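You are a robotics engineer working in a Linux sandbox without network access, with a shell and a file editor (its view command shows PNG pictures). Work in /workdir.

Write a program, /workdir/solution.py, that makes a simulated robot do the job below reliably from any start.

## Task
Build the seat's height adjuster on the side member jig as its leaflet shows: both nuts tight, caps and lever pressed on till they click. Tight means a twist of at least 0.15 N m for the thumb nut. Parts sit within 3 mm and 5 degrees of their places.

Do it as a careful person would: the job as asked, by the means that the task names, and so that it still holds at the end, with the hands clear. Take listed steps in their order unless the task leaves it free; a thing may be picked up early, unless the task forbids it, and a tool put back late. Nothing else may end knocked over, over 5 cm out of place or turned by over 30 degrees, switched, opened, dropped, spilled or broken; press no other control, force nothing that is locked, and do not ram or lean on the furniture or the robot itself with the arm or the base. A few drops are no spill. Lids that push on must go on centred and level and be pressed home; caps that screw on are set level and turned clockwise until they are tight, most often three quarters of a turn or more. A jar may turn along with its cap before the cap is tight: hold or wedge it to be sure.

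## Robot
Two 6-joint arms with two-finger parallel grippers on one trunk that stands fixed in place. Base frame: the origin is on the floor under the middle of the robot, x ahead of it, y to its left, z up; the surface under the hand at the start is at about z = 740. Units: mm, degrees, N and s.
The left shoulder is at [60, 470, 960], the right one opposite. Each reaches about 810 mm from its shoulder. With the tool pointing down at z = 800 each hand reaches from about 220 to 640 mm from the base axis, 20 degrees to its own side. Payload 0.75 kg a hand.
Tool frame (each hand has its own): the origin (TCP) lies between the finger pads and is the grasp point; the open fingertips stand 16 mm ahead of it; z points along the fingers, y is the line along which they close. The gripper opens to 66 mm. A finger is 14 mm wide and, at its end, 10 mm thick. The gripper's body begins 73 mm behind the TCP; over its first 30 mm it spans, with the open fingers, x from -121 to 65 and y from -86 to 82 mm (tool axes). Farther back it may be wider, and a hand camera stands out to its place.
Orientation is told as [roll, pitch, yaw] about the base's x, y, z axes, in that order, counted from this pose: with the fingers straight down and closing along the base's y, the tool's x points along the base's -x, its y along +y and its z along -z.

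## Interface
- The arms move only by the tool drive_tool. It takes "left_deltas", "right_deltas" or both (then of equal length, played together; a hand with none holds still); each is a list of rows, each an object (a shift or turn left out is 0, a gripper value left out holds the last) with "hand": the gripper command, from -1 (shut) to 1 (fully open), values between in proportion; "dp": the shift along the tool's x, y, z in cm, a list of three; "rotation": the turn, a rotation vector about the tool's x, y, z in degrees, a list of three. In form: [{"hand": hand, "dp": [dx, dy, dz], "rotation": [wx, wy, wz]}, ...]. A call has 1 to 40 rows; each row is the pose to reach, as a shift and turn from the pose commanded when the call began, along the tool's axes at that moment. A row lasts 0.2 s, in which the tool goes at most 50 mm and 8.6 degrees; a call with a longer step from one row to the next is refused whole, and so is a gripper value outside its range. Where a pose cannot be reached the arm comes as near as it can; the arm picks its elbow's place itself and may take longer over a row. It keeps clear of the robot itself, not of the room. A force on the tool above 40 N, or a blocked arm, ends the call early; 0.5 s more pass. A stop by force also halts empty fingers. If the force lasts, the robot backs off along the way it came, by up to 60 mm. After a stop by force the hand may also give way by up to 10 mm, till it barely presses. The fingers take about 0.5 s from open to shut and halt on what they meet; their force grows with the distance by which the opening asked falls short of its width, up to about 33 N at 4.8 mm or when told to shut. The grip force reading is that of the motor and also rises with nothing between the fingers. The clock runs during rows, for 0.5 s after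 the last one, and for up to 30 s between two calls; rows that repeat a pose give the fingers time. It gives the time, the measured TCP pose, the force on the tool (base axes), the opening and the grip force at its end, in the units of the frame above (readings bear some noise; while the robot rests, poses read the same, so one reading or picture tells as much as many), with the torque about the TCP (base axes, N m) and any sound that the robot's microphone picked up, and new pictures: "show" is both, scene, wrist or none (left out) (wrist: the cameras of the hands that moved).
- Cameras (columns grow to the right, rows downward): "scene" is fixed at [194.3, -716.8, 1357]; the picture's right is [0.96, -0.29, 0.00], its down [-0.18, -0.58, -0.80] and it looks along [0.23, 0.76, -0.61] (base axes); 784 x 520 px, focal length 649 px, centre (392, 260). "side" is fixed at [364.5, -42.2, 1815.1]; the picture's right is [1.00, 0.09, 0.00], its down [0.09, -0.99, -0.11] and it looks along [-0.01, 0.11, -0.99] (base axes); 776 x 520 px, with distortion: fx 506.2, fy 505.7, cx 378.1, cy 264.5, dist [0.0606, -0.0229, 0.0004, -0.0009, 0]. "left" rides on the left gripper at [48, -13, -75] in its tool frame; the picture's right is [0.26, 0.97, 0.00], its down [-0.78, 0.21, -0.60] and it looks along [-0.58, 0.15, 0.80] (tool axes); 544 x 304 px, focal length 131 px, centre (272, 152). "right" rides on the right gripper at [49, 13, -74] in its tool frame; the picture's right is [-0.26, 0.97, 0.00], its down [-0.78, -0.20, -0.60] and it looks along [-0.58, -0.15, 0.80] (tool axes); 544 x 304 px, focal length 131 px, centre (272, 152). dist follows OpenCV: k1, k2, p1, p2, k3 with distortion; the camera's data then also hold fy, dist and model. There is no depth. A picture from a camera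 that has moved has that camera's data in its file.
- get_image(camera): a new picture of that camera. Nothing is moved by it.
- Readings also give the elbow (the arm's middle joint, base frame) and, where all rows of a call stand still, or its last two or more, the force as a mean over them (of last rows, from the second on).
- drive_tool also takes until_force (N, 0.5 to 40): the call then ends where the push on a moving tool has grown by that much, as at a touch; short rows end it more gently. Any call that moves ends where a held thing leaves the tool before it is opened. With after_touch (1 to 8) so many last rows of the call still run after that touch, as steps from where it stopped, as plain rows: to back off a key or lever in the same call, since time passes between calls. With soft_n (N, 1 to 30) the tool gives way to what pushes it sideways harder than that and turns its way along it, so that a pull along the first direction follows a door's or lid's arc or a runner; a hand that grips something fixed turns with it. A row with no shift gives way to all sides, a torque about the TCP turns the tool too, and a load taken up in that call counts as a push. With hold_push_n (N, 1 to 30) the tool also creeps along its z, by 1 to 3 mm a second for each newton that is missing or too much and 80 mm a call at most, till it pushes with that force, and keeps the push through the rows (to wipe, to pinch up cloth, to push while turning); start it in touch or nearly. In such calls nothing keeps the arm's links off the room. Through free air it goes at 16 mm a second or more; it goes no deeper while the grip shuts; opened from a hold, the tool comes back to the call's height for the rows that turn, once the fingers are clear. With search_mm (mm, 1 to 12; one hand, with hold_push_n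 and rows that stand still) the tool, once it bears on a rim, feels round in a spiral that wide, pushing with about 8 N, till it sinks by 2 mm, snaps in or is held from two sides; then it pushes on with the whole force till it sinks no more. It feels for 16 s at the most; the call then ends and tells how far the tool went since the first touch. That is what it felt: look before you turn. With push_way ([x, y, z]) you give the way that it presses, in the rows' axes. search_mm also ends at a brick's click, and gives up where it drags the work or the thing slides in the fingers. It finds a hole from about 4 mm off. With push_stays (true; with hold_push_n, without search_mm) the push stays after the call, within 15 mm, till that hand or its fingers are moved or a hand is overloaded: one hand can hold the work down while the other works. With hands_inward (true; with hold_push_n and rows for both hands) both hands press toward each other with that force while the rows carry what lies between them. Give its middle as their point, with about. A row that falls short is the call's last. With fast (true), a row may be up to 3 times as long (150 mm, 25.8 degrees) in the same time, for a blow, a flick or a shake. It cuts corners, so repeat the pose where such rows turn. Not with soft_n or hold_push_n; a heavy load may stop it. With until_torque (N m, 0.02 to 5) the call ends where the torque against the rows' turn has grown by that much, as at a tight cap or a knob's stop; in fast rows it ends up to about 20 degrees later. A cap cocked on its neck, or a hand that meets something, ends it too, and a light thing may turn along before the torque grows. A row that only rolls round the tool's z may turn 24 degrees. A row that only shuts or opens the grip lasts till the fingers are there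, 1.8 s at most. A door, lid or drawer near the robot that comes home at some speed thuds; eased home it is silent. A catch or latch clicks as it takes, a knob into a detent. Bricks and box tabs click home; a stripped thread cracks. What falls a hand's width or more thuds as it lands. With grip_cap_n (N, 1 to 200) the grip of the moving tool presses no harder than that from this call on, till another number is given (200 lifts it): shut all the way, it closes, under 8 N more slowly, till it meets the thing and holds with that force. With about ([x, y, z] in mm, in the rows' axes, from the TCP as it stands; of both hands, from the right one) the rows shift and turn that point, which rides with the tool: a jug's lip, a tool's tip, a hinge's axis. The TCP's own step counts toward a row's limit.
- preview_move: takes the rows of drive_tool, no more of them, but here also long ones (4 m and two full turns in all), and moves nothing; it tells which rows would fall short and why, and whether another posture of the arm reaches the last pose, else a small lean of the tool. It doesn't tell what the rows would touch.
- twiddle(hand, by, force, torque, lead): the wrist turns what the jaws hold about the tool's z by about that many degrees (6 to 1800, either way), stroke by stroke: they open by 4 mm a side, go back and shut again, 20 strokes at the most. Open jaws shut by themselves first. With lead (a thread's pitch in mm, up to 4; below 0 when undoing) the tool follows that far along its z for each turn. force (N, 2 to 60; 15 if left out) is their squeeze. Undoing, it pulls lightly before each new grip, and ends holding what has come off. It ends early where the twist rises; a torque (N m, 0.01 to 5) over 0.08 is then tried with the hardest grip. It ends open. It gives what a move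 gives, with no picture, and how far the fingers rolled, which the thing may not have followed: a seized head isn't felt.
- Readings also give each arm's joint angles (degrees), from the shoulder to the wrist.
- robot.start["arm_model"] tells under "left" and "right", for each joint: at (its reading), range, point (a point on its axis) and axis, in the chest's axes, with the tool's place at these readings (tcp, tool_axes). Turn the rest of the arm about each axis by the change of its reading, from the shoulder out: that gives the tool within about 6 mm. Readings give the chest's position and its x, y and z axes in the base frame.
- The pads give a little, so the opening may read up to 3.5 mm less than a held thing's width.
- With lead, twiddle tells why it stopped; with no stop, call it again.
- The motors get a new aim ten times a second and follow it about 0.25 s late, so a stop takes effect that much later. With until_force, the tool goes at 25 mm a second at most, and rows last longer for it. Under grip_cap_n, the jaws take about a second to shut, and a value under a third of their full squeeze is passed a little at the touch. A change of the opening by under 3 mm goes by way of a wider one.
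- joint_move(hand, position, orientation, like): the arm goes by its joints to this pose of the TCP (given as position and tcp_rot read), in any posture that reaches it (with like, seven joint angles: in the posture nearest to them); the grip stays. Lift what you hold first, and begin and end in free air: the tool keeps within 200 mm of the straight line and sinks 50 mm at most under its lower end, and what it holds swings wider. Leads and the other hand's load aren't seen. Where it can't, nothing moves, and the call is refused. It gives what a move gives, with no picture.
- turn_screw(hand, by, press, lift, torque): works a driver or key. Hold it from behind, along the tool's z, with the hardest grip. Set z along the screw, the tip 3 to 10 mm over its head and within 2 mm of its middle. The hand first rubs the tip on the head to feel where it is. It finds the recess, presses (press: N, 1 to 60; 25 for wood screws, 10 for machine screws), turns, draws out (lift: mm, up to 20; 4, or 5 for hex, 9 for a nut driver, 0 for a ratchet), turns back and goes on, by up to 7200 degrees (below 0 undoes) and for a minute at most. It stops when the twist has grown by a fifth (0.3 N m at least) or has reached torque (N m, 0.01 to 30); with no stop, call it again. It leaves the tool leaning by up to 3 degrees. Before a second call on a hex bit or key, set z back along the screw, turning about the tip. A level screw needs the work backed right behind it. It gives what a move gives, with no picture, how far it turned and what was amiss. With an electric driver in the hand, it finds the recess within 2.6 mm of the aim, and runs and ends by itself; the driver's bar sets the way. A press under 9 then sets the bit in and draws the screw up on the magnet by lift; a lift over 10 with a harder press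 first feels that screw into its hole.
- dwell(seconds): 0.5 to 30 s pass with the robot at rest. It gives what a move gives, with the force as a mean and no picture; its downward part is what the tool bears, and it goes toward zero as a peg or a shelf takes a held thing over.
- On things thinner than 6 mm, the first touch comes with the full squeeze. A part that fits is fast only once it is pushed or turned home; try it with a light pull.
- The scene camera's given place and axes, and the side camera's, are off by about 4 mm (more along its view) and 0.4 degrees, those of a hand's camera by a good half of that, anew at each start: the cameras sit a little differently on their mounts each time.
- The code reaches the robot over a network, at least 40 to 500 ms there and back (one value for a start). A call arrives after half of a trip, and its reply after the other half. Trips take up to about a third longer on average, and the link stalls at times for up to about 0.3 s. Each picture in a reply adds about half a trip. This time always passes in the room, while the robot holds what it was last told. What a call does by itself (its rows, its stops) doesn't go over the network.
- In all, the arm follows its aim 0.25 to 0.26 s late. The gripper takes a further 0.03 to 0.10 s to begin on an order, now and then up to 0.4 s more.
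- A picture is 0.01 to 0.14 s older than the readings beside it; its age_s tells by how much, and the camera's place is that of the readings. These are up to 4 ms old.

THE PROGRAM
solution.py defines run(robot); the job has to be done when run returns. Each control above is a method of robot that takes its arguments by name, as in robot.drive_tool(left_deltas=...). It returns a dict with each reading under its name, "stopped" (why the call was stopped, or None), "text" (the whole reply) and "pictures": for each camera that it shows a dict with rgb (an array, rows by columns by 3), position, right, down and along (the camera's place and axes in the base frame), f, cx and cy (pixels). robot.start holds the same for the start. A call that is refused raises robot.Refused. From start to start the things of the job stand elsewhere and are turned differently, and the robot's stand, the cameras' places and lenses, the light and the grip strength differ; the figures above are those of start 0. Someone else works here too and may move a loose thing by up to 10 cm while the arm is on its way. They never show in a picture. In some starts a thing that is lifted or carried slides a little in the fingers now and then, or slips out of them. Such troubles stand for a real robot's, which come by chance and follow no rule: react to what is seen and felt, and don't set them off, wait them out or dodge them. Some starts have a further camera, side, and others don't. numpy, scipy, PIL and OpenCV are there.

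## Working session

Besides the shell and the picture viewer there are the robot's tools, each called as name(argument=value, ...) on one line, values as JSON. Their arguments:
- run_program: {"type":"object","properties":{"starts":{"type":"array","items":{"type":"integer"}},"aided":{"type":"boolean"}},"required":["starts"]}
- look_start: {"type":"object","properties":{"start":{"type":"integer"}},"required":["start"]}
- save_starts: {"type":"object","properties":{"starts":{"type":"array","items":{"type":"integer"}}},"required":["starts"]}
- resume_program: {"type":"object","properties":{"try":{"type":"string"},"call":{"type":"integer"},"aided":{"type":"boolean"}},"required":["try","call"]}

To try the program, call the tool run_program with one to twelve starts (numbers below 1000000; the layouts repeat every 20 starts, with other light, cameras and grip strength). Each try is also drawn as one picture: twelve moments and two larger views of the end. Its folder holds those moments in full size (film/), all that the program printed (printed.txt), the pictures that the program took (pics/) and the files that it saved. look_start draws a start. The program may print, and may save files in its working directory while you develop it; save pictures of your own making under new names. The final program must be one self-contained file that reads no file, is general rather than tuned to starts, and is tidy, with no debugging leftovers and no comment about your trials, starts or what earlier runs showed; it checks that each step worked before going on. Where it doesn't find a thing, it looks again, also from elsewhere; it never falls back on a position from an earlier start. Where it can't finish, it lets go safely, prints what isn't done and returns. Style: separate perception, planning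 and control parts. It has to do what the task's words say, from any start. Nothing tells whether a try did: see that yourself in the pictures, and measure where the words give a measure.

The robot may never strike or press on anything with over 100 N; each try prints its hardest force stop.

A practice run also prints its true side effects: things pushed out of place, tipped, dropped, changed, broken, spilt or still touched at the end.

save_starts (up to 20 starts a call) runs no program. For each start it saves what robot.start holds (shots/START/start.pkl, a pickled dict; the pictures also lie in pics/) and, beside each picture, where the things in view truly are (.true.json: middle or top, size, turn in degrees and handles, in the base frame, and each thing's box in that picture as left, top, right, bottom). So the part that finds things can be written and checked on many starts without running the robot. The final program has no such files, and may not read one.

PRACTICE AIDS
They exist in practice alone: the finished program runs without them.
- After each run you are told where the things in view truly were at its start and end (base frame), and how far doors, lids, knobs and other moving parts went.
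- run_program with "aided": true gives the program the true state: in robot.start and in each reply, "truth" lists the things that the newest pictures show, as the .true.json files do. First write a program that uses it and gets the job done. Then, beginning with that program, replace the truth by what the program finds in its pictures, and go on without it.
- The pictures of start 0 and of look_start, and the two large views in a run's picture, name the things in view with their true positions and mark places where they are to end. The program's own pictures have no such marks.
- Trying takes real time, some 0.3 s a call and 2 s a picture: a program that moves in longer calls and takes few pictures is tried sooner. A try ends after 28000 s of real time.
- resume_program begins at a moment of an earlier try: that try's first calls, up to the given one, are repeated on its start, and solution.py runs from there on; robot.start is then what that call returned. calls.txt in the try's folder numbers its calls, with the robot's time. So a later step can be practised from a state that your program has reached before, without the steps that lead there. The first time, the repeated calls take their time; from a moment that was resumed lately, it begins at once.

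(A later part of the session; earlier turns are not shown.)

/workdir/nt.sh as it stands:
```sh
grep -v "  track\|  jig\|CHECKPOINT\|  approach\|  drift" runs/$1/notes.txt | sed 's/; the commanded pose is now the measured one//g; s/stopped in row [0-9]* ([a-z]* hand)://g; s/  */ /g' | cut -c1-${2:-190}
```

run_program(starts=[507,508,427,428,431,407,504])

```text
start 507: the program ran to its end; ended at 225 s after 120 calls; force stops 0; side effects: none; picture: runs/040_start507/film.png
truly, at the start (base frame, mm): pivot bush middle [312.0, 50.0, 745.0], turned 72.0 degrees; pivot bush middle [383.0, 308.0, 745.0], turned 155.0 degrees; front link middle [593.0, 338.0, 755.0], turned -87.0 degrees; toothed link middle [601.0, 159.0, 755.0], turned -87.0 degrees; ratchet unit middle [612.0, 11.0, 760.0], turned -102.0 degrees; retaining cap middle [427.0, 316.0, 747.0], turned -174.0 degrees; retaining cap middle [360.0, 425.0, 747.0], turned 88.0 degrees; retaining cap middle [330.0, 332.0, 747.0], turned 155.0 degrees; retaining cap middle [318.0, 177.0, 747.0], turned -153.0 degrees; thumb nut middle [356.0, -77.0, 748.0], turned -14.0 degrees; thumb nut middle [411.0, -123.0, 748.0], turned -55.0 degrees; height lever middle [621.0, -138.0, 748.0], turned 131.0 degrees; hub cap middle [398.0, -246.0, 747.0], turned -165.0 degrees; link pad middle [598.0, 242.0, 746.0], turned -87.0 degrees; height adjuster leaflet middle [794.0, 214.0, 873.0], turned -91.0 degrees
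truly, at the end (base frame, mm): pivot bush middle [312.0, 50.0, 745.0], turned 72.0 degrees; pivot bush middle [383.0, 308.0, 745.0], turned 155.0 degrees; front link middle [593.0, 338.0, 755.0], turned -87.0 degrees; toothed link middle [601.0, 159.0, 755.0], turned -87.0 degrees; ratchet unit middle [450.0, 92.0, 786.0], turned -90.0 degrees; retaining cap middle [427.0, 316.0, 747.0], turned -174.0 degrees; retaining cap middle [360.0, 425.0, 747.0], turned 88.0 degrees; retaining cap middle [330.0, 332.0, 747.0], turned 155.0 degrees; retaining cap middle [318.0, 177.0, 747.0], turned -153.0 degrees; thumb nut middle [356.0, -77.0, 748.0], turned -14.0 degrees; thumb nut middle [411.0, -123.0, 748.0], turned -55.0 degrees; height lever middle [621.0, -138.0, 748.0], turned 131.0 degrees; hub cap middle [398.0, -246.0, 747.0], turned -165.0 degrees; gear middle [430.0, -630.0, 754.0], turned 90.0 degrees; stripped gear middle [506.0, -630.0, 754.0], turned 90.0 degrees; gearbox cover middle [599.0, -460.0, 748.0], turned -90.0 degrees
The height adjuster is built.

start 508: the program ran to its end; ended at 155 s after 64 calls; force stops 0; side effects: none; picture: runs/040_start508/film.png
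truly, at the start (base frame, mm): pivot bush middle [268.0, 174.0, 745.0], turned -138.0 degrees; pivot bush middle [244.0, -2.0, 745.0], turned -178.0 degrees; front link middle [558.0, 315.0, 755.0], turned -93.0 degrees; toothed link middle [546.0, 136.0, 755.0], turned -93.0 degrees; ratchet unit middle [568.0, -54.0, 760.0], turned -92.0 degrees; retaining cap middle [328.0, 249.0, 747.0], turned -145.0 degrees; retaining cap middle [444.0, 278.0, 747.0], turned -75.0 degrees; retaining cap middle [383.0, 325.0, 747.0], turned 2.0 degrees; retaining cap middle [304.0, 367.0, 747.0], turned 45.0 degrees; thumb nut middle [330.0, -156.0, 748.0], turned -161.0 degrees; thumb nut middle [293.0, -276.0, 748.0], turned 133.0 degrees; height lever middle [478.0, -161.0, 748.0], turned 158.0 degrees; hub cap middle [475.0, -310.0, 747.0], turned -55.0 degrees; link pad middle [552.0, 218.0, 746.0], turned -93.0 degrees
truly, at the end (base frame, mm): pivot bush middle [268.0, 174.0, 745.0], turned -138.0 degrees; pivot bush middle [244.0, -2.0, 745.0], turned -178.0 degrees; front link middle [558.0, 315.0, 755.0], turned -93.0 degrees; toothed link middle [546.0, 136.0, 755.0], turned -93.0 degrees; ratchet unit middle [400.0, 42.0, 786.0], turned -90.0 degrees; retaining cap middle [328.0, 249.0, 747.0], turned -145.0 degrees; retaining cap middle [444.0, 278.0, 747.0], turned -75.0 degrees; retaining cap middle [383.0, 325.0, 747.0], turned 2.0 degrees; retaining cap middle [304.0, 367.0, 747.0], turned 45.0 degrees; thumb nut middle [330.0, -156.0, 748.0], turned -161.0 degrees; thumb nut middle [293.0, -276.0, 748.0], turned 133.0 degrees; height lever middle [478.0, -161.0, 748.0], turned 158.0 degrees; hub cap middle [475.0, -310.0, 747.0], turned -55.0 degrees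; knurled nut middle [545.0, -420.0, 748.0], turned 90.0 degrees; gearbox cover middle [549.0, -510.0, 748.0], turned -90.0 degrees; gear middle [380.0, -680.0, 754.0], turned 90.0 degrees
The height adjuster is built.

start 427: the program ran to its end; ended at 752 s after 195 calls; force stops 0; side effects: none; picture: runs/040_start427/film.png
truly, at the start (base frame, mm): pivot bush middle [312.0, 50.0, 745.0], turned 72.0 degrees; pivot bush middle [383.0, 308.0, 745.0], turned 155.0 degrees; front link middle [593.0, 338.0, 755.0], turned -87.0 degrees; toothed link middle [601.0, 159.0, 755.0], turned -87.0 degrees; ratchet unit middle [612.0, 11.0, 760.0], turned -102.0 degrees; retaining cap middle [427.0, 316.0, 747.0], turned -174.0 degrees; retaining cap middle [360.0, 425.0, 747.0], turned 88.0 degrees; retaining cap middle [330.0, 332.0, 747.0], turned 155.0 degrees; retaining cap middle [318.0, 177.0, 747.0], turned -153.0 degrees; thumb nut middle [356.0, -77.0, 748.0], turned -14.0 degrees; thumb nut middle [411.0, -123.0, 748.0], turned -55.0 degrees; height lever middle [621.0, -138.0, 748.0], turned 131.0 degrees; hub cap middle [398.0, -246.0, 747.0], turned -165.0 degrees; link pad middle [598.0, 242.0, 746.0], turned -87.0 degrees; knurled nut middle [595.0, -370.0, 748.0], turned 90.0 degrees
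truly, at the end (base frame, mm): pivot bush middle [312.0, 50.0, 745.0], turned 72.0 degrees; pivot bush middle [383.0, 308.0, 745.0], turned 155.0 degrees; front link middle [593.0, 338.0, 755.0], turned -87.0 degrees; toothed link middle [601.0, 159.0, 755.0], turned -87.0 degrees; ratchet unit middle [669.0, -49.0, 760.0], turned -103.0 degrees; retaining cap middle [427.0, 316.0, 747.0], turned -174.0 degrees; retaining cap middle [360.0, 425.0, 747.0], turned 88.0 degrees; retaining cap middle [330.0, 332.0, 747.0], turned 155.0 degrees; retaining cap middle [318.0, 177.0, 747.0], turned -153.0 degrees; thumb nut middle [356.0, -77.0, 748.0], turned -14.0 degrees; thumb nut middle [411.0, -123.0, 748.0], turned -55.0 degrees; height lever middle [621.0, -138.0, 748.0], turned 131.0 degrees; hub cap middle [398.0, -246.0, 747.0], turned -165.0 degrees; gear middle [430.0, -630.0, 754.0], turned 90.0 degrees; stripped gear middle [506.0, -630.0, 754.0], turned 90.0 degrees; gearbox cover middle [599.0, -460.0, 748.0], turned -90.0 degrees
ratchet unit: the ratchet unit is not where it was
ratchet unit: no grasp takes the ratchet unit to its place
ratchet unit: no grasp takes the ratchet unit to its place
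ratchet unit: no grasp takes the ratchet unit to its place
ratchet unit: no grasp takes the ratchet unit to its place
ratchet unit: no grasp takes the ratchet unit to its place
ratchet unit: no grasp takes the ratchet unit to its place
ratchet unit: no grasp takes the ratchet unit to its place
ratchet unit: no grasp takes the ratchet unit to its place
ratchet unit: no grasp takes the ratchet unit to its place
ratchet unit: no grasp takes the ratchet unit to its place
ratchet unit: no grasp takes the ratchet unit to its place
Not done: ratchet unit

start 428: the program ran to its end; ended at 181 s after 88 calls; force stops 0; side effects: none; picture: runs/040_start428/film.png
truly, at the start (base frame, mm): pivot bush middle [268.0, 173.0, 745.0], turned -138.0 degrees; pivot bush middle [244.0, -2.0, 745.0], turned -178.0 degrees; front link middle [558.0, 315.0, 755.0], turned -93.0 degrees; toothed link middle [546.0, 135.0, 755.0], turned -93.0 degrees; ratchet unit middle [568.0, -54.0, 760.0], turned -92.0 degrees; retaining cap middle [328.0, 249.0, 747.0], turned -145.0 degrees; retaining cap middle [444.0, 278.0, 747.0], turned -75.0 degrees; retaining cap middle [384.0, 325.0, 747.0], turned 2.0 degrees; retaining cap middle [304.0, 367.0, 747.0], turned 45.0 degrees; thumb nut middle [330.0, -156.0, 748.0], turned -161.0 degrees; thumb nut middle [292.0, -276.0, 748.0], turned 133.0 degrees; height lever middle [478.0, -162.0, 748.0], turned 158.0 degrees; hub cap middle [475.0, -310.0, 747.0], turned -55.0 degrees; link pad middle [552.0, 218.0, 746.0], turned -93.0 degrees; height adjuster leaflet middle [740.0, 105.0, 873.0], turned -88.0 degrees; knurled nut middle [545.0, -420.0, 748.0], turned 90.0 degrees
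truly, at the end (base frame, mm): pivot bush middle [268.0, 173.0, 745.0], turned -138.0 degrees; pivot bush middle [244.0, -2.0, 745.0], turned -178.0 degrees; front link middle [558.0, 315.0, 755.0], turned -93.0 degrees; toothed link middle [546.0, 135.0, 755.0], turned -93.0 degrees; ratchet unit middle [400.0, 42.0, 786.0], turned -90.0 degrees; retaining cap middle [328.0, 249.0, 747.0], turned -145.0 degrees; retaining cap middle [444.0, 278.0, 747.0], turned -75.0 degrees; retaining cap middle [384.0, 325.0, 747.0], turned 2.0 degrees; retaining cap middle [304.0, 367.0, 747.0], turned 45.0 degrees; thumb nut middle [330.0, -156.0, 748.0], turned -161.0 degrees; thumb nut middle [292.0, -276.0, 748.0], turned 133.0 degrees; height lever middle [478.0, -162.0, 748.0], turned 158.0 degrees; hub cap middle [475.0, -310.0, 747.0], turned -55.0 degrees; knurled nut middle [545.0, -420.0, 748.0], turned 90.0 degrees; gearbox cover middle [549.0, -510.0, 748.0], turned -90.0 degrees; gear middle [380.0, -680.0, 754.0], turned 90.0 degrees
The height adjuster is built.

start 431: the program ran to its end; ended at 146 s after 73 calls; force stops 0; side effects: none; picture: runs/040_start431/film.png
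truly, at the start (base frame, mm): pivot bush middle [455.0, 285.0, 745.0], turned 113.0 degrees; pivot bush middle [455.0, 376.0, 745.0], turned 131.0 degrees; front link middle [582.0, 338.0, 755.0], turned -87.0 degrees; toothed link middle [590.0, 159.0, 755.0], turned -87.0 degrees; ratchet unit middle [619.0, -21.0, 760.0], turned -89.0 degrees; retaining cap middle [530.0, 450.0, 747.0], turned 63.0 degrees; retaining cap middle [392.0, 301.0, 747.0], turned 87.0 degrees; retaining cap middle [301.0, 83.0, 747.0], turned -127.0 degrees; retaining cap middle [398.0, 383.0, 747.0], turned -29.0 degrees; thumb nut middle [473.0, -184.0, 748.0], turned -34.0 degrees; thumb nut middle [352.0, -86.0, 748.0], turned 78.0 degrees; height lever middle [555.0, -108.0, 748.0], turned -8.0 degrees; hub cap middle [394.0, -117.0, 747.0], turned -87.0 degrees
truly, at the end (base frame, mm): pivot bush middle [455.0, 285.0, 745.0], turned 113.0 degrees; pivot bush middle [455.0, 376.0, 745.0], turned 131.0 degrees; front link middle [582.0, 338.0, 755.0], turned -87.0 degrees; toothed link middle [590.0, 159.0, 755.0], turned -87.0 degrees; ratchet unit middle [450.0, 92.0, 786.0], turned -91.0 degrees; retaining cap middle [530.0, 450.0, 747.0], turned 63.0 degrees; retaining cap middle [392.0, 301.0, 747.0], turned 87.0 degrees; retaining cap middle [301.0, 83.0, 747.0], turned -127.0 degrees; retaining cap middle [398.0, 383.0, 747.0], turned -29.0 degrees; thumb nut middle [473.0, -184.0, 748.0], turned -34.0 degrees; thumb nut middle [352.0, -86.0, 748.0], turned 78.0 degrees; height lever middle [555.0, -108.0, 748.0], turned -8.0 degrees; hub cap middle [394.0, -117.0, 747.0], turned -87.0 degrees; gear middle [430.0, -630.0, 754.0], turned 90.0 degrees; stripped gear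 middle [506.0, -630.0, 754.0], turned 90.0 degrees; gearbox cover middle [599.0, -460.0, 748.0], turned -90.0 degrees
The height adjuster is built.

start 407: the program ran to its end; ended at 211 s after 96 calls; force stops 1, the hardest at 40 N; side effects: none; picture: runs/040_start407/film.png
truly, at the start (base frame, mm): pivot bush middle [312.0, 50.0, 745.0], turned 72.0 degrees; pivot bush middle [383.0, 308.0, 745.0], turned 155.0 degrees; front link middle [593.0, 338.0, 755.0], turned -87.0 degrees; toothed link middle [601.0, 159.0, 755.0], turned -87.0 degrees; ratchet unit middle [612.0, 11.0, 760.0], turned -102.0 degrees; retaining cap middle [427.0, 316.0, 747.0], turned -174.0 degrees; retaining cap middle [360.0, 425.0, 747.0], turned 88.0 degrees; retaining cap middle [330.0, 332.0, 747.0], turned 155.0 degrees; retaining cap middle [318.0, 177.0, 747.0], turned -153.0 degrees; thumb nut middle [356.0, -77.0, 748.0], turned -14.0 degrees; thumb nut middle [411.0, -123.0, 748.0], turned -55.0 degrees; height lever middle [621.0, -138.0, 748.0], turned 131.0 degrees; hub cap middle [398.0, -246.0, 747.0], turned -165.0 degrees; link pad middle [598.0, 242.0, 746.0], turned -87.0 degrees; knurled nut middle [595.0, -370.0, 748.0], turned 90.0 degrees
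truly, at the end (base frame, mm): pivot bush middle [312.0, 50.0, 745.0], turned 72.0 degrees; pivot bush middle [383.0, 308.0, 745.0], turned 155.0 degrees; front link middle [593.0, 338.0, 755.0], turned -87.0 degrees; toothed link middle [601.0, 159.0, 755.0], turned -87.0 degrees; ratchet unit middle [450.0, 93.0, 786.0], turned -90.0 degrees; retaining cap middle [427.0, 316.0, 747.0], turned -174.0 degrees; retaining cap middle [360.0, 425.0, 747.0], turned 88.0 degrees; retaining cap middle [330.0, 332.0, 747.0], turned 155.0 degrees; retaining cap middle [318.0, 177.0, 747.0], turned -153.0 degrees; thumb nut middle [356.0, -77.0, 748.0], turned -14.0 degrees; thumb nut middle [411.0, -123.0, 748.0], turned -55.0 degrees; height lever middle [621.0, -138.0, 748.0], turned 131.0 degrees; hub cap middle [398.0, -246.0, 747.0], turned -165.0 degrees; gear middle [430.0, -630.0, 754.0], turned 90.0 degrees; stripped gear middle [506.0, -630.0, 754.0], turned 90.0 degrees; gearbox cover middle [599.0, -460.0, 748.0], turned -90.0 degrees
ratchet unit: the left arm was stopped: stopped in row 8 (left hand): the force on the tool passed its limit at 40 N (the readings are from after the stop); the commanded pose is now the measured one
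The height adjuster is built.

start 504: the program ran to its end; ended at 164 s after 86 calls; force stops 0; side effects: none; picture: runs/040_start504/film.png
truly, at the start (base frame, mm): pivot bush middle [346.0, 144.0, 745.0], turned -152.0 degrees; pivot bush middle [315.0, -20.0, 745.0], turned -9.0 degrees; front link middle [571.0, 21.0, 755.0], turned -85.0 degrees; toothed link middle [586.0, -158.0, 755.0], turned -85.0 degrees; ratchet unit middle [591.0, -346.0, 760.0], turned 80.0 degrees; retaining cap middle [525.0, 152.0, 747.0], turned 94.0 degrees; retaining cap middle [366.0, 39.0, 747.0], turned -149.0 degrees; retaining cap middle [397.0, 131.0, 747.0], turned 19.0 degrees; retaining cap middle [325.0, 96.0, 747.0], turned 160.0 degrees; thumb nut middle [309.0, -106.0, 748.0], turned 40.0 degrees; thumb nut middle [362.0, -371.0, 748.0], turned -110.0 degrees; height lever middle [473.0, -496.0, 748.0], turned 14.0 degrees; hub cap middle [423.0, -392.0, 747.0], turned 177.0 degrees; link pad middle [580.0, -76.0, 746.0], turned -85.0 degrees
truly, at the end (base frame, mm): pivot bush middle [346.0, 144.0, 745.0], turned -152.0 degrees; pivot bush middle [315.0, -20.0, 745.0], turned -9.0 degrees; front link middle [571.0, 21.0, 755.0], turned -85.0 degrees; toothed link middle [586.0, -158.0, 755.0], turned -85.0 degrees; ratchet unit middle [450.0, -208.0, 786.0], turned -90.0 degrees; retaining cap middle [525.0, 152.0, 747.0], turned 94.0 degrees; retaining cap middle [366.0, 39.0, 747.0], turned -149.0 degrees; retaining cap middle [397.0, 131.0, 747.0], turned 19.0 degrees; retaining cap middle [325.0, 96.0, 747.0], turned 160.0 degrees; thumb nut middle [309.0, -106.0, 748.0], turned 40.0 degrees; thumb nut middle [362.0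, -371.0, 748.0], turned -110.0 degrees; height lever middle [473.0, -496.0, 748.0], turned 14.0 degrees; hub cap middle [423.0, -392.0, 747.0], turned 177.0 degrees; orange work shirt middle [567.0, 630.0, 742.0]; knurled nut middle [595.0, -670.0, 748.0], turned 90.0 degrees; gearbox cover middle [599.0, -760.0, 748.0], turned -90.0 degrees
The height adjuster is built.
```

```bash
cd /workdir; ls; wc -l src/*.py; cat build.py; cat x9.py; cat dev.py
```

```text
ba.py
base.py
build.py
cal8.pkl
core.py
creep.npy
dev.py
dv.py
e1.py
e10.py
e11.py
e12.py
e13.py
e14.py
e15.py
e16.py
e17.py
e18.py
e19.py
e2.py
e20.py
e21.py
e22.py
e3.py
e4.py
e5.py
e6.py
e7.py
e8.py
e9.py
ed.py
f.sh
fing.py
fing2.py
fitlib.py
fr1.py
jigfit.py
jigs.pkl
kin1.pkl
kin1.py
kin2.py
kin3.py
lay.py
mont.py
nt.sh
nuts.pkl
pfit.py
pics
pins.py
pins2.py
rect.py
runs
shots
solution.py
src
src_024
src_025
src_029
src_032
src_033
src_035
src_037
src_038
src_039
start0
t1.py
t10.out
t10.py
t10a.out
t11.py
t12.py
t13.py
t14.py
t15.py
t16.py
t17.py
t18.py
t19.py
t2.py
t20.py
t21.py
t22.py
t23.py
t24.py
t25.py
t26.py
t27.py
t28.py
t29.py
t3.py
t30.py
t31.py
t32.py
t33.py
t34.py
t35.py
t36.py
t37.py
t38.py
t39.py
t4.py
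t40.py
t41.py
t42.py
t43.py
t44.py
t45.py
t46.py
t47.py
t48.py
t49.py
t5.py
t50.py
t51.py
t52.py
t53.py
t54.py
t55.py
t56.py
t57.py
t58.py
t59.py
t6.py
t60.py
t61.py
t62.py
t63.py
t64.py
t65.py
t66.py
t67.py
t68.py
t69.py
t7.py
t70.py
t71.py
t72.py
t73.py
t74.py
t75.py
t75a.out
t75b.out
t76.py
t77.py
t78.py
t79.py
t8.py
t9.py
v
x1.py
x10.py
x11.py
x12.py
x13.py
x14.py
x15.py
x16.py
x17.py
x18.py
x2.py
x3.py
x4.py
x5.py
x6.py
x7.py
x8.py
x9.py
   153 src/s0_common.py
   300 src/s1_shapes.py
   225 src/s2_vision.py
   386 src/s3_find.py
   353 src/s4_plan.py
   280 src/s5_control.py
   114 src/s6_survey.py
   391 src/s7_hand.py
   143 src/s8_job.py
  2345 total
import sys,glob
def core(upto='9'): return ''.join(open(f).read() for f in sorted(glob.glob('/workdir/src/s*.py')) if f.split('/')[-1][1]<=upto)
if __name__=='__main__':
    open('/workdir/core.py','w').write(core())
    open('/workdir/solution.py','w').write(core()+''.join('\n\n'+(f'STATE="{open(f).read()}"' if f.endswith('.txt') else open(f).read()) for f in sys.argv[1:]))
def run(robot):
    job=make_job(robot)
    try:
        if 'STATE' not in globals(): job.surveyor.survey()
        del job.to_do[:len(job.scene.mounted)]
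        while job.to_do:
            checkpoint(job,len(job.scene.mounted));job.mount(job.to_do[0]);job.to_do.pop(0)
    except Trouble as t: note('GAVE UP',t)
    finally:
        save(job.rig)
    job.finish()
# ---- development hooks
import pickle as _pickle, time as _time
ALL=KINDS+(LYING_NUT,UPTURNED_NUT,HEELED_NUT)
def kind_no(k): return [each.shape for each in ALL].index(k.shape)
LOG=[];_T0=_time.time()
def note(*a):
    with open('notes.txt','a') as f: print(len(LOG),*[np.round(x,2) if isinstance(x,(np.ndarray,float,np.floating)) else x for x in a],file=f)
np.set_printoptions(precision=2,suppress=True,linewidth=200)
_call=Rig.call;NCALL=[0]
def _logged(self,control,**k):
    r=_call(self,control,**k);NCALL[0]+=1
    LOG.append(dict(kind='call',n=NCALL[0],control=control,args=k,reply={a:b for a,b in r.items() if a not in('pictures',)}));return r
Rig.call=_logged
_look=Arm.look
def _looked(self):
    v=_look(self);v.index=len(LOG)
    LOG.append(dict(kind='view',n=NCALL[0],side=self.side,picture=dict(rgb=v.rgb,f=v.focal,cx=v.centre[0]+.5,cy=v.centre[1]+.5),joints=v.joints,gap=v.gap,camera=v.camera,values=self.calibration.values.copy()));return v
Arm.look=_looked
_pic=Rig.picture
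def _counted(self,side): NCALL[0]+=1;return _pic(self,side)
Rig.picture=_counted
def save(rig):
    st=dict(rig.robot.start);st['pictures']={k:{a:b for a,b in p.items() if a!='rgb'} for k,p in st.get('pictures',{}).items()}
    for e in LOG:
        if e['kind']=='view' and e['picture']['rgb'].ndim==3: e['picture']=dict(e['picture'],rgb=cv2.imencode('.png',e['picture']['rgb'])[1].ravel())
    _pickle.dump(dict(log=LOG,start=st,values=rig.calibration.values,sightings=rig.calibration.sightings),open('log.pkl','wb'));note('wall',_time.time()-_T0,'t',rig.reply['t'])
_track=Scene.track
def _tracked(self,part,view,*a):
    p0=part.pose.copy();t=Part(part.kind,p0,1,part.doubt.copy());t.loosen(.3,.1);ag,sh,at,_=t.fit(view,self.things(part),*a);ok=_track(self,part,view,*a);d=twist_between(p0,at)
    LOG[view.index].setdefault('parts',[]).append((kind_no(part.kind),inverse(view.camera)@at))
    note('  track',view.index,part.kind.name,ok,ag,sh,d[:3],d[3:]/DEG,'z',at[2,3]-TABLE_Z,'gap',view.gap);return ok
Scene.track=_tracked
import base64 as _b64,zlib as _zl
def checkpoint(job,tag):
    C=job.rig.calibration;S=job.scene;pp=lambda L:[(kind_no(p.kind),p.pose,p.weight,p.doubt) for p in L]
    st=dict(call=NCALL[0],start={k:v for k,v in START[0].items() if k!='pictures'},pictures={h:{a:b for a,b in START[0]['pictures'][h].items() if a!='rgb'} for h in SIDES},active=job.rig.active.side,values=C.values,cov=C.covariance,sightings=C.sightings,loose=pp(S.loose),mounted=pp(S.mounted),table=np.packbits(S.table),pad=np.packbits(S.pad),arms={h:(a.command,a.parked) for h,a in job.rig.arms.items()})
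    open(f'ck_{tag}.txt','w').write(_b64.b64encode(_zl.compress(_pickle.dumps(st))).decode());note('CHECKPOINT',tag,'call',NCALL[0])
START=[None]
class _Resumed:
    def __init__(s,robot,start): s._r=robot;s.start=start
    def __getattr__(s,k): return getattr(s._r,k)
def make_job(robot):
    if 'STATE' not in globals(): START[0]=robot.start;return Job(robot)
    st=_pickle.loads(_zl.decompress(_b64.b64decode(STATE)));s0=START[0]=st['start']
    s0['pictures']=st['pictures']
    job=Job(_Resumed(robot,s0));job.rig.reply=robot.start if 'left_position' in robot.start else robot.dwell(seconds=.5)
    C=job.rig.calibration;S=job.scene;C.values,C.covariance,C.sightings=st['values'],st['cov'],st['sightings'];NCALL[0]=st['call']
    S.loose,S.mounted=[[Part(ALL[k],*r) for k,*r in st[n]] for n in('loose','mounted')]
    S.table,S.pad=[np.pad(u:=np.unpackbits(st[n]).reshape(S.table.shape[0],-1)>0,((0,0),(S.table.shape[1]-u.shape[1],0))) for n in('table','pad')]
    job.rig.active=job.rig.arms[st['active']]
    for h,a in job.rig.arms.items(): a.command,a.parked=st['arms'][h]
    return job
def extra(r): return [l for l in r['text'].split('\n') if not l.startswith(('t:','left_','right_','chest','left joints','right joints'))]
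```

```bash
cd /workdir; sh nt.sh 040_start427 200 | tail -60; ls runs/040_start427
```

```text
7 sight 706 0.91
9 sight 563 0.82
12 sight 588 0.94
14 sight 430 0.93
14 calibrated left 725 0.95 0.96 0.92 0.97 0.94 0.93
16 sight 697 0.98
22 sight 215 0.95
27 sight 669 0.89
33 sight 787 0.78
37 sight 575 0.88
39 sight 341 0.85
39 calibrated right 313 0.85 0.8 0.89 0.78 0.88 0.86
41 sight 646 0.73
47 sight 240 0.78
47 ratchet unit left cost 16.56 tilt 44.0 False [610.48 14.26 739.85] w 12.0 False 
50 review ratchet unit 0.15 0.0
50 TROUBLE the ratchet unit is not where it was 137.3
52 TROUBLE no grasp takes the ratchet unit to its place 142.7
69 located ratchet unit 5 0.82 [669.2 -47.16 737.37] [1.54 1.87]
69 TROUBLE no grasp takes the ratchet unit to its place 188.0
81 located ratchet unit 5 0.81 [669.74 -47.37 736.97] [1.65 1.66]
81 TROUBLE no grasp takes the ratchet unit to its place 245.4
95 located ratchet unit 5 0.81 [669.06 -47.64 737.6 ] [1.37 1.84]
95 TROUBLE no grasp takes the ratchet unit to its place 307.3
107 located ratchet unit 5 0.8 [669.11 -47.21 737.11] [1.53 1.93]
107 TROUBLE no grasp takes the ratchet unit to its place 364.9
119 located ratchet unit 5 0.83 [667.97 -47.54 738.22] [1.13 1.54]
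119 TROUBLE no grasp takes the ratchet unit to its place 423.1
131 located ratchet unit 5 0.81 [668.44 -47.65 737.48] [1.45 1.55]
131 TROUBLE no grasp takes the ratchet unit to its place 480.5
143 located ratchet unit 5 0.81 [667.96 -47.51 737.88] [1.28 1.45]
143 TROUBLE no grasp takes the ratchet unit to its place 537.5
155 located ratchet unit 5 0.84 [668.92 -47.45 737.38] [1.61 1.69]
155 TROUBLE no grasp takes the ratchet unit to its place 595.5
167 located ratchet unit 5 0.8 [669.02 -47.38 737.5 ] [1.7 1.58]
167 TROUBLE no grasp takes the ratchet unit to its place 653.6
179 located ratchet unit 5 0.83 [668. -47.27 737.93] [1.4 1.62]
179 TROUBLE no grasp takes the ratchet unit to its place 710.8
181 GAVE UP the ratchet unit was given up
181 wall 1868.77 t 744.0
calls.txt
film
film.png
log.pkl
notes.txt
pics
printed.txt
solution.py
```

```bash
cd /workdir; cat src/s0_common.py src/s1_shapes.py
```

```text
"""Builds the seat height adjuster on the side member jig, as its leaflet shows.

Perception  finds the jig and the parts in the hand cameras' pictures, and calibrates the
            arms against the jig.
Planning    chooses the hand, the grasp and the way for each part.
Control     moves the soft arms and works the grippers.
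The job     takes the leaflet's steps in their order and checks each one.

Lengths are in mm and angles in radians. A pose is a 4 x 4 matrix; a twist is a shift followed
by a rotation vector.
"""
from contextlib import suppress
from copy import copy
from dataclasses import dataclass, field, replace
from functools import cached_property
from itertools import product

import cv2
import numpy as np
from scipy.spatial.transform import Rotation

DEG = np.pi / 180
SIDES = ("left", "right")
TABLE_Z = 740.0
TOOL_DOWN = np.diag([-1.0, 1.0, -1.0])


class Trouble(Exception):
    """A step did not work as planned."""


class Hopeless(Trouble):
    """A step cannot be done, however often it is tried."""


# ======================================================================================
# Geometry
# ======================================================================================

def turn(vector):
    return cv2.Rodrigues(np.asarray(vector, float))[0]


def pose(position=(0, 0, 0), axes=np.eye(3)):
    matrix = np.eye(4)
    matrix[:3, :3], matrix[:3, 3] = axes, position
    return matrix


def level_pose(x, y, z, yaw=0.0):
    return pose((x, y, z), turn((0, 0, yaw)))


def inverse(matrix):
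    return pose(-matrix[:3, :3].T @ matrix[:3, 3], matrix[:3, :3].T)


def carry(matrix, points):
    return np.asarray(points, float) @ matrix[:3, :3].T + matrix[:3, 3]


def raised(matrix, height):
    return pose((0, 0, height)) @ matrix


def twisted(matrix, twist):
    """The pose after a twist along its own axes."""
    return matrix @ pose(twist[:3], turn(twist[3:]))


def twist_between(first, second):
    step = inverse(first) @ second
    return np.r_[step[:3, 3], Rotation.from_matrix(step[:3, :3]).as_rotvec()]


def adjoint(matrix):
    """Maps twists from the frame of a pose to the frame that the pose is given in."""
    axes = matrix[:3, :3]
    return np.block([[axes, np.cross(matrix[:3, 3], axes.T).T], [np.zeros((3, 3)), axes]])


def yaw_of(matrix):
    return np.arctan2(matrix[1, 0], matrix[0, 0])


def wrapped(angle):
    return (angle + np.pi) % (2 * np.pi) - np.pi


def unit(vectors):
    return vectors / (np.linalg.norm(vectors, axis=-1, keepdims=True) + 1e-12)


def spread(shift, angle):
    """Covariance of a twist from its standard deviations in mm and degrees."""
    return np.diag(np.r_[np.ones(3) * shift, np.ones(3) * np.asarray(angle) * DEG] ** 2)


def read_pose(reply, side):
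    axes = Rotation.from_euler("xyz", reply[side + "_tcp_rot"], degrees=True).as_matrix()
    return pose(reply[side + "_position"], axes @ TOOL_DOWN)


class Kinematics:
    """An arm with a ball wrist. Joints: waist, shoulder, elbow, forearm, pitch, roll."""

    def __init__(self, start, side):
        model = start["arm_model"][side]
        points = np.array(model["point"]) + np.round(start["chest position"])
        self.shoulder = points[1]
        self.upper_arm = np.linalg.norm(points[3] - points[1])
        self.forearm = np.linalg.norm(points[5] - points[3])
        self.longest_span = self.upper_arm + self.forearm
        self.hand = np.linalg.norm(np.subtract(model["tcp"], model["point"][5]))

    def frames(self, joints):
        """The tool's pose, and the twist that each joint gives, in the base frame."""
        axes, point, twists = np.eye(3), self.shoulder, []
        lengths = (0, self.upper_arm, self.forearm, 0, self.hand, 0)
        for angle, axis, length in zip(joints, (2, 1, 1, 2, 1, 2), lengths):
            twists.append((point, axes[:, axis]))
            axes = axes @ turn(np.eye(3)[axis] * angle)
            point = point + length * axes[:, 2]
        points, directions = np.swapaxes(twists, 0, 1)
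        return pose(point, axes), np.vstack([np.cross(points, directions).T, directions.T])

    def tool(self, joints):
        return self.frames(joints)[0]

    def wrist(self, tools):
        """From the shoulder to the wrist."""
        return tools[..., :3, 3] - self.hand * tools[..., :3, 2] - self.shoulder

    def joints(self, tools):
        """The elbow-up posture for poses; beyond its reach the arm is stretched toward them."""
        wrist = self.wrist(tools)
        x, y, z = np.moveaxis(wrist, -1, 0)
        a, b, span = self.upper_arm, self.forearm, np.linalg.norm(wrist, axis=-1)
        waist, slope = np.arctan2(y, x), np.arctan2(np.hypot(x, y), z)
        upper = slope - np.arccos(np.minimum(1, (a * a + span * span - b * b) / (2 * a * span)))
        lower = slope + np.arccos(np.minimum(1, (b * b + span * span - a * a) / (2 * b * span)))
        forward, left, up = np.moveaxis(tools[..., :3, :3], (-2, -1), (0, 1))
        outward = np.cos(waist) * forward + np.sin(waist) * left
        aside = np.cos(waist) * left - np.sin(waist) * forward
        across = np.cos(lower) * outward - np.sin(lower) * up
        along = np.sin(lower) * outward + np.cos(lower) * up
        return np.stack([waist, upper, lower - upper, np.arctan2(aside[2], across[2]),
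                         np.arccos(np.clip(along[2], -1, 1)), np.arctan2(along[1], -along[0])], -1)

    def leverage(self, joints):
        """The wrist's distance ahead of the shoulder and of the elbow, in half metres."""
        outer = self.forearm * np.sin(joints[..., 1] + joints[..., 2])
        return np.stack([outer + self.upper_arm * np.sin(joints[..., 1]), outer], -1) / 500


# ======================================================================================
# Perception: shapes of the jig, the parts and the fingers
# ======================================================================================

def disc(x, y, radius, first=0, last=360):
    angles = np.linspace(first, last, 48, endpoint=last - first < 360) * DEG
    return np.c_[x + radius * np.cos(angles), y + radius * np.sin(angles)]


def box(x0, x1, y0, y1):
    return np.array([(x0, y0), (x1, y0), (x1, y1), (x0, y1)], float)


def hull(*outlines):
    return cv2.convexHull(np.vstack(outlines).astype(np.float32))[:, 0].astype(float)


def along_outline(outline, spacing):
    """Evenly spaced points on a closed outline, and its direction at each."""
    sides = np.roll(outline, -1, axis=0) - outline
    ends = np.r_[0, np.cumsum(np.linalg.norm(sides, axis=1))]
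    count = max(8, int(ends[-1] / spacing))
    places = (np.arange(count) + 0.5) * ends[-1] / count
    index = np.searchsorted(ends, places) - 1
    directions = unit(sides[index])
    return outline[index] + directions * (places - ends[index])[:, None], directions


class Shape:
    """Flat-topped layers on a common foot: a height map, and points on the edges to look for.

    A layer is (outline, top, edges); a later one replaces the earlier ones where it lies.
    edges names the ends of its wall that show in a picture: "rim", "foot" or both. The walls
    may begin at an overhang, above a narrower foot that does not show.
    """
    CELL = 0.25
    stance = pose()

    def __init__(self, layers, spacing=2.0, overhang=0.0):
        outlines = np.vstack([layer[0] for layer in layers])
        self.corner = outlines.min(0) - 2
        size = np.ceil((outlines.max(0) + 2 - self.corner) / self.CELL).astype(int)
        self.heights = np.zeros(size[::-1], np.float32)
        for outline, top, _ in layers:
            cells = np.round((outline - self.corner) / self.CELL * 16).astype(np.int32)
            cv2.fillPoly(self.heights, [cells], float(top), shift=4)
        self.core = cv2.erode(self.heights, np.ones((5, 5)))
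        self.top = float(self.heights.max())
        points, directions = [], []
        for outline, _, edges in layers:
            places, ways = along_outline(np.asarray(outline, float), spacing)
            beside = [self.height_at(places + step * ways[:, ::-1] * (1, -1))
                      for step in (-0.4, 0.4)]
            low, high = np.sort(beside, axis=0)
            wall = high > low + 0.1
            for name, level in (("rim", high), ("foot", np.maximum(low, overhang))):
                if name in edges:
                    points.append(np.c_[places, level][wall])
                    directions.append(np.c_[ways, 0 * level][wall])
        self.points, self.directions = np.vstack(points), np.vstack(directions)
        self.showing = len(self.points)
        self.outlines = [np.asarray(outline, float) for outline, top, _ in layers if top > 0]
        self.middle = (outlines.min(0) + outlines.max(0)) / 2
        self.radius = np.linalg.norm(outlines - self.middle, axis=1).max()

    def height_at(self, places, heights=None):
        cells = np.round((places[..., :2] - self.corner) / self.CELL).astype(int)
        rows, columns = self.heights.shape
        heights = self.heights if heights is None else heights
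        return heights[cells[..., 1].clip(0, rows - 1), cells[..., 0].clip(0, columns - 1)]

    def hides(self, points, eye):
        """Which points lie behind the shape as seen from the eye, all in the shape's frame."""
        levels = np.arange(0.5, self.top, 1.0)
        share = (levels - points[:, 2:]) / np.maximum(eye[2] - points[:, 2:], 1)
        places = points[:, None] + share[..., None] * (eye - points)[:, None]
        return ((self.height_at(places, self.core) > levels) & (share > 0)).any(1)


class ToppledNut(Shape):
    """A thumb nut that is heeled over toward x.

    Of its points those on its outline show, and those on its top face where that is in sight.
    """
    DRUMS = ((7.5, 0.2, 3.8), (10.6, 3.8, 15.7))    # radius, foot and top of collar and head

    def __init__(self, heel):
        super().__init__([(box(-8, 9, -10.6, 10.6), 21.4, "rim")])
        self.stance = pose((0, 0, 10.7), turn((0, heel, 0))) @ pose((0, 0, -8))
        ring = np.insert(disc(0, 0, 1), 2, 0, axis=1)
        points, directions = [4.1 * ring[::3] + (0, 0, 15.7)], [np.cross((0, 0, 1), ring[::3])]
        for radius, foot, top in self.DRUMS:
            for z in (foot, *np.arange(foot + 1, top, 1.4), top):
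                points.append(radius * ring + (0, 0, z))
                directions.append(np.cross((0, 0, 1), ring) if z in (foot, top)
                                  else 0 * ring + (0, 0, 1))
        self.points, self.showing = carry(self.stance, np.vstack(points)), 90
        self.directions = np.vstack(directions) @ self.stance[:3, :3].T

    def hides(self, points, eye):
        points = carry(inverse(self.stance), points)
        rays = carry(inverse(self.stance), eye) - points
        nearest = -(points * rays)[:, :2].sum(1) / (rays[:, :2] ** 2).sum(1)
        inside = np.zeros(len(points), bool)
        for radius, foot, top in self.DRUMS:
            ends = (np.array([[foot + 0.03], [top - 0.03]]) - points[:, 2]) / (rays[:, 2] + 1e-9)
            passing = points + rays * np.clip(nearest, *np.sort(ends, axis=0))[:, None]
            inside |= np.linalg.norm(passing[:, :2], axis=1) < radius - 0.03
        return inside & ~((points[:, 2] > 15.6) & (unit(rays)[:, 2] > 0.3))


# The jig's frame: origin on the table under its middle, x away from the rail, y to the front pivot.
BASE_TOP = 10.0
MEMBER_TOP = BASE_TOP + 16
LINK_TOP = MEMBER_TOP + 8.3
PIN_TOP = MEMBER_TOP + 20
RATCHET_TOP = MEMBER_TOP + 29.8
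STUD_TOP = MEMBER_TOP + 40
REAR_PIN, FRONT_PIN = (30, -85), (30, 115)
REAR_RAIL_PIN, FRONT_RAIL_PIN = (-65, -115), (-65, 85)
STUDS = ((66, -6), (-6, -6))
MEMBER_OUTLINE = np.array([
    (8.7, 145.9), (4.3, 60.5), (-23.7, 20.4), (-23.7, -41.3), (-2.2, -71.0), (-2.0, -129.7),
    (61.2, -129.6), (83.7, -60.4), (83.7, 30.8), (66.0, 70.4), (57.5, 146.1)])


def jig_shape():
    layers = [(box(-89.5, 89.5, -149.6, 149.6), BASE_TOP, "rim"),
              (box(-79.8, -50.3, -145.1, 139.9), MEMBER_TOP - 0.4, "rim"),
              (MEMBER_OUTLINE, MEMBER_TOP - 0.2, "rim"),
              (disc(35.8, 61.9, 10.9), BASE_TOP, "rim"),
              (disc(45.9, -112.1, 5.9), BASE_TOP, "rim")]
    layers += [(disc(x, y, 4.7), BASE_TOP + 0.55, "rim") for x in (-32, 82) for y in (-140, 140)]
    layers += [(box(-69, -61, y - 2.5, y + 2.5), MEMBER_TOP - 0.2, "rim")
               for y in range(-85, 48, 11)]
    for pin in (REAR_RAIL_PIN, FRONT_RAIL_PIN):
        layers += [(disc(*pin, 11.7), MEMBER_TOP + 2, "rim"), (disc(*pin, 8), MEMBER_TOP + 9, "")]
    for pin in (REAR_PIN, FRONT_PIN, REAR_RAIL_PIN, FRONT_RAIL_PIN):
        layers += [(disc(*pin, 5), PIN_TOP - 2, ""), (disc(*pin, 3.3), PIN_TOP, "rim")]
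    for stud in STUDS:
        layers += [(disc(*stud, 4), STUD_TOP - 1, ""), (disc(*stud, 2.9), STUD_TOP, "rim")]
    return Shape(layers, spacing=3.5)


JIG = jig_shape()
BOTH = "rim foot"
LINK_EYES = ((-49.8, 0, 0), (49.8, 0, 0))


def link_shape(*extras):
    """A bar with an eye at either end; the origin lies midway."""
    layers = [(box(-49.8, 49.8, -10.9, 10.9), 6, BOTH), *extras]
    for radius, top, edges in ((15.85, 6, BOTH), (8.6, 0, "rim")):
        layers += [(disc(x, 0, radius), top, edges) for x in (-49.8, 49.8)]
    return Shape(layers)


def ratchet_shape():
    layers = [(disc(0, 0, 26.7), 29.8, BOTH)]
    layers += [(hull(disc(0, 6, 10.6), disc(x, 12, 10.6)), 29.8, "rim") for x in (-36, 36)]
    layers += [(disc(x, 12, 4.65), 0, "rim") for x in (-36, 36)]
    return Shape(layers + [(box(-3.8, 3.8, -5.6, 5.6), 40.7, "rim")], overhang=11.7)


def lever_shape():
    handle = hull(*[disc(x, y, 9) for x in (74, 119) for y in (-4.7, 4.7)])
    return Shape([(box(0, 70, -9.5, 9.5), 10, BOTH), (handle, 9.5, BOTH),
                  (disc(0, 0, 18.8), 16, BOTH), (disc(0, 0, 13.3), 11, "rim"),
                  (box(-6.9, 6.9, -4.9, 4.9), 0, "rim")])


def round_shape(*steps, overhang=0.0):
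    return Shape([(disc(0, 0, radius), top, edges) for radius, top, edges in steps], 1.5, overhang)


def link_grips(*places):
    return tuple((x, 0, height, yaw, 22) for x in places for height in (-1.5, 1) for yaw in (0, 180))


def sector_grips(radius, width):
    x, y = disc(-49.8, 0, radius, -107.5, -107.5)[0]
    return tuple((x, y, height, yaw, width) for height in (-1.5, 1) for yaw in (72.5, -107.5))


def yellow(plan):
    return (plan.blue < -0.1) & (plan.red > 0.03) & (plan.red < 0.6)


def grey(plan):
    return ~plan.table & (plan.blue > 0.05) & (plan.red < 0.35)


@dataclass(eq=False)
class Kind:
    """A kind of part. Its frame lies at its foot."""
    name: str
    count: int
    shape: Shape
    colour: object          # picks its cells from a Plan
    grips: tuple            # (x, y, height of the fingertips, degrees of the hand's yaw, width)
    period: float = 0.0     # the turn after which it looks the same; 0 if it is round
    bulk: float = 7.0       # the height at which its outline shows best
    stored: float = 0.0     # how far above the table it is laid out
    balance: tuple = (0, 0)  # where its weight acts
    holes: tuple = ((0, 0, 0),)
    pushes: tuple = ()      # like grips: where the fingertips press it home
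    sag: float = 0.0        # how far its weight may draw the arm down
    spares: tuple = ()      # grips off its balance, for when there is no room for the others
    tugs: tuple = ()        # grips that would not bear it, but serve to slide it within reach
    slides: tuple = ()      # the steps by which it can slide and stay on its pad's two ribs
    righted: object = None  # for a toppled part: the kind that tipping it back about y makes of it
    tipping: float = 90 * DEG   # and by how much

    @property
    def large(self):
        """Whether it can lie askew across other things, rather than topple."""
        return self.shape.radius > 30

    @cached_property
    def spins(self):
        """The turns about its upright axis that leave it looking the same."""
        return np.array([level_pose(0, 0, 0, yaw) for yaw in
                         np.arange(0, 2 * np.pi - 0.01, self.period or 15 * DEG)])


BUSH = Kind("pivot bush", 2,
            round_shape((12, 2.3, "rim"), (8, 9, BOTH), (7, 10, ""), (5.25, 0, "rim")),
            lambda plan: (abs(plan.blue) < 0.08) & (plan.red > 0.08) & (plan.red < 0.35),
            ((0, 0, 3.7, 0, 16),), bulk=3)
CAP = Kind("retaining cap", 4, round_shape((11.8, 12.5, BOTH), (10, 14, "rim")),
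           lambda plan: (plan.red > 0.45) & (plan.blue > -0.35), ((0, 0, 4.0, 0, 24),),
           pushes=((0, 0, 14, 0, 0),))
NUT = Kind("thumb nut", 2, round_shape((10.6, 16, BOTH), (4.1, 0, "rim"), overhang=4),
           lambda plan: yellow(plan) | (~plan.table & (plan.shade > 0.25) & (plan.blue < 0.05)),
           ((0, 0, 5.0, 0, 21.5),), bulk=8)
HUB_CAP = Kind("hub cap", 1, round_shape((12.8, 12.3, BOTH), (11, 14, "rim")),
               lambda plan: grey(plan) & (plan.shade > -0.35), ((0, 0, 6.5, 0, 26),),
               pushes=((0, 0, 14, 0, 0),))
FRONT_LINK = Kind("front link", 1, link_shape(), lambda plan: grey(plan) & (plan.shade < -0.5),
                  link_grips(-12, 0, 12), spares=link_grips(-24, 24),
                  period=np.pi, bulk=4, stored=12, holes=LINK_EYES)
TOOTHED_LINK = Kind(
    "toothed link", 1,
    link_shape((hull(disc(-49.8, 0, 15.6), disc(-49.8, 0, 49.5, -131, -84)), 6, BOTH),
               (np.vstack([(-49.8, 0), disc(-49.8, 0, 52, -131, -84)]), 6, "")),
    yellow, link_grips(-20, -10), spares=link_grips(0, 12, 24), tugs=sector_grips(21, 35.5),
    slides=(level_pose(-13, -27, 0, 20 * DEG), level_pose(-8, -19, 0, 14 * DEG),
            level_pose(0, -38, 0), level_pose(0, -28, 0)),
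    period=2 * np.pi, bulk=4, stored=12, balance=(-22, -8), holes=LINK_EYES)
RATCHET = Kind("ratchet unit", 1, ratchet_shape(), grey,
               tuple((0, 0, 31, k * 90, (12, 8)[k % 2]) for k in range(4))
               + tuple((0, 0, 17, yaw + half, 53) for yaw in range(-30, 31, 15)
                       for half in (0, 180)),
               period=2 * np.pi, bulk=24, holes=((-36, 12, 0), (36, 12, 0)), sag=9)
LEVER = Kind("height lever", 1, lever_shape(), lambda plan: grey(plan) & (plan.shade < -0.15),
             tuple((x, 0, 2.5, yaw, 19) for x in (38, 50) for yaw in (0, 180))
             + tuple((0, 0, 5, yaw, 37.6) for yaw in (-30, 30, 150, 210)),
             spares=tuple((92, 0, 2.5, yaw, 27.4) for yaw in (0, 180)),
             period=2 * np.pi, balance=(50, 0),
             pushes=tuple((0, 0, 16, yaw, 29) for yaw in range(0, 360, 15)))
KINDS = (BUSH, CAP, NUT, HUB_CAP, FRONT_LINK, TOOTHED_LINK, RATCHET, LEVER)
LYING_NUT = replace(NUT, shape=ToppledNut(90 * DEG), period=2 * np.pi, righted=NUT,
                    grips=tuple((-1, 0, 3.5, yaw, 16 if yaw % 180 else 21.5)
                                for yaw in (0, 180, 90, 270)))
HEELED_NUT = replace(LYING_NUT, shape=ToppledNut(52 * DEG), tipping=52 * DEG,
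                     grips=tuple((0, 0, 4.5, yaw, 21.5) for yaw in (0, 180)))
UPTURNED_NUT = replace(NUT, shape=round_shape((10.6, 12, BOTH), (7.5, 16, ""), (4.1, 0, "rim")),
                       righted=LYING_NUT, grips=tuple((-2, 0, 1.5, yaw, 21.5) for yaw in (0, 180)))

# What a nut that is taken for one kind may turn out to be: seen from above, and from aslant.
FROM_ABOVE = {kind: (kind if kind is UPTURNED_NUT else NUT, HEELED_NUT, LYING_NUT)
              for kind in (NUT, UPTURNED_NUT, HEELED_NUT, LYING_NUT)}
FROM_ASLANT = dict.fromkeys((NUT, UPTURNED_NUT), (NUT, UPTURNED_NUT))

FINGERTIP_Z = 17.5
PINCH = np.array([1, 0, FINGERTIP_Z])
CAMERA_PLACE = {"left": (47.65, -12.6, -74.25), "right": (47.65, 12.6, -74.25)}


class Fingers:
    """The fingers at one opening, in the tool's frame: their outline's edges, and their bulk."""

    def __init__(self, gap):
        face = gap / 2 + 0.16
        tip, heel = (7.78, face, FINGERTIP_Z), (-1.82, face, FINGERTIP_Z)
        back = (7.78, face + 2.33, FINGERTIP_Z)
        lines = ((tip, heel, 5, 0.8), (heel, (-18.09, face + 4.33, -30), 16, 0.8),
                 (back, (15.64, face + 17.81, -20), 12, 0.55))
        points = np.vstack([np.add(a, np.subtract(b, a) * np.linspace(1 / n, end, n)[:, None])
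                            for a, b, n, end in lines])
        ways = np.vstack([np.tile(unit(np.subtract(b, a)), (n, 1)) for a, b, n, _ in lines])
        self.points = np.vstack([points, points * (1, -1, 1)])
        self.directions = np.vstack([ways, ways * (1, -1, 1)])
        blade = np.array([tip, heel, back, (-29, face + 7, -60), (20, face + 4, -40),
                          (20, face + 27, -42), (-29, face + 28, -60)])
        drum = np.array([(x, face + y, z) for y in (4, 42) for x, z in
                         ((28, -47), (23, -38), (5, -37), (-45, -70), (28, -66))])
        self.hulls = [hull * (1, sign, 1) for hull in (blade, drum) for sign in (1, -1)]
```

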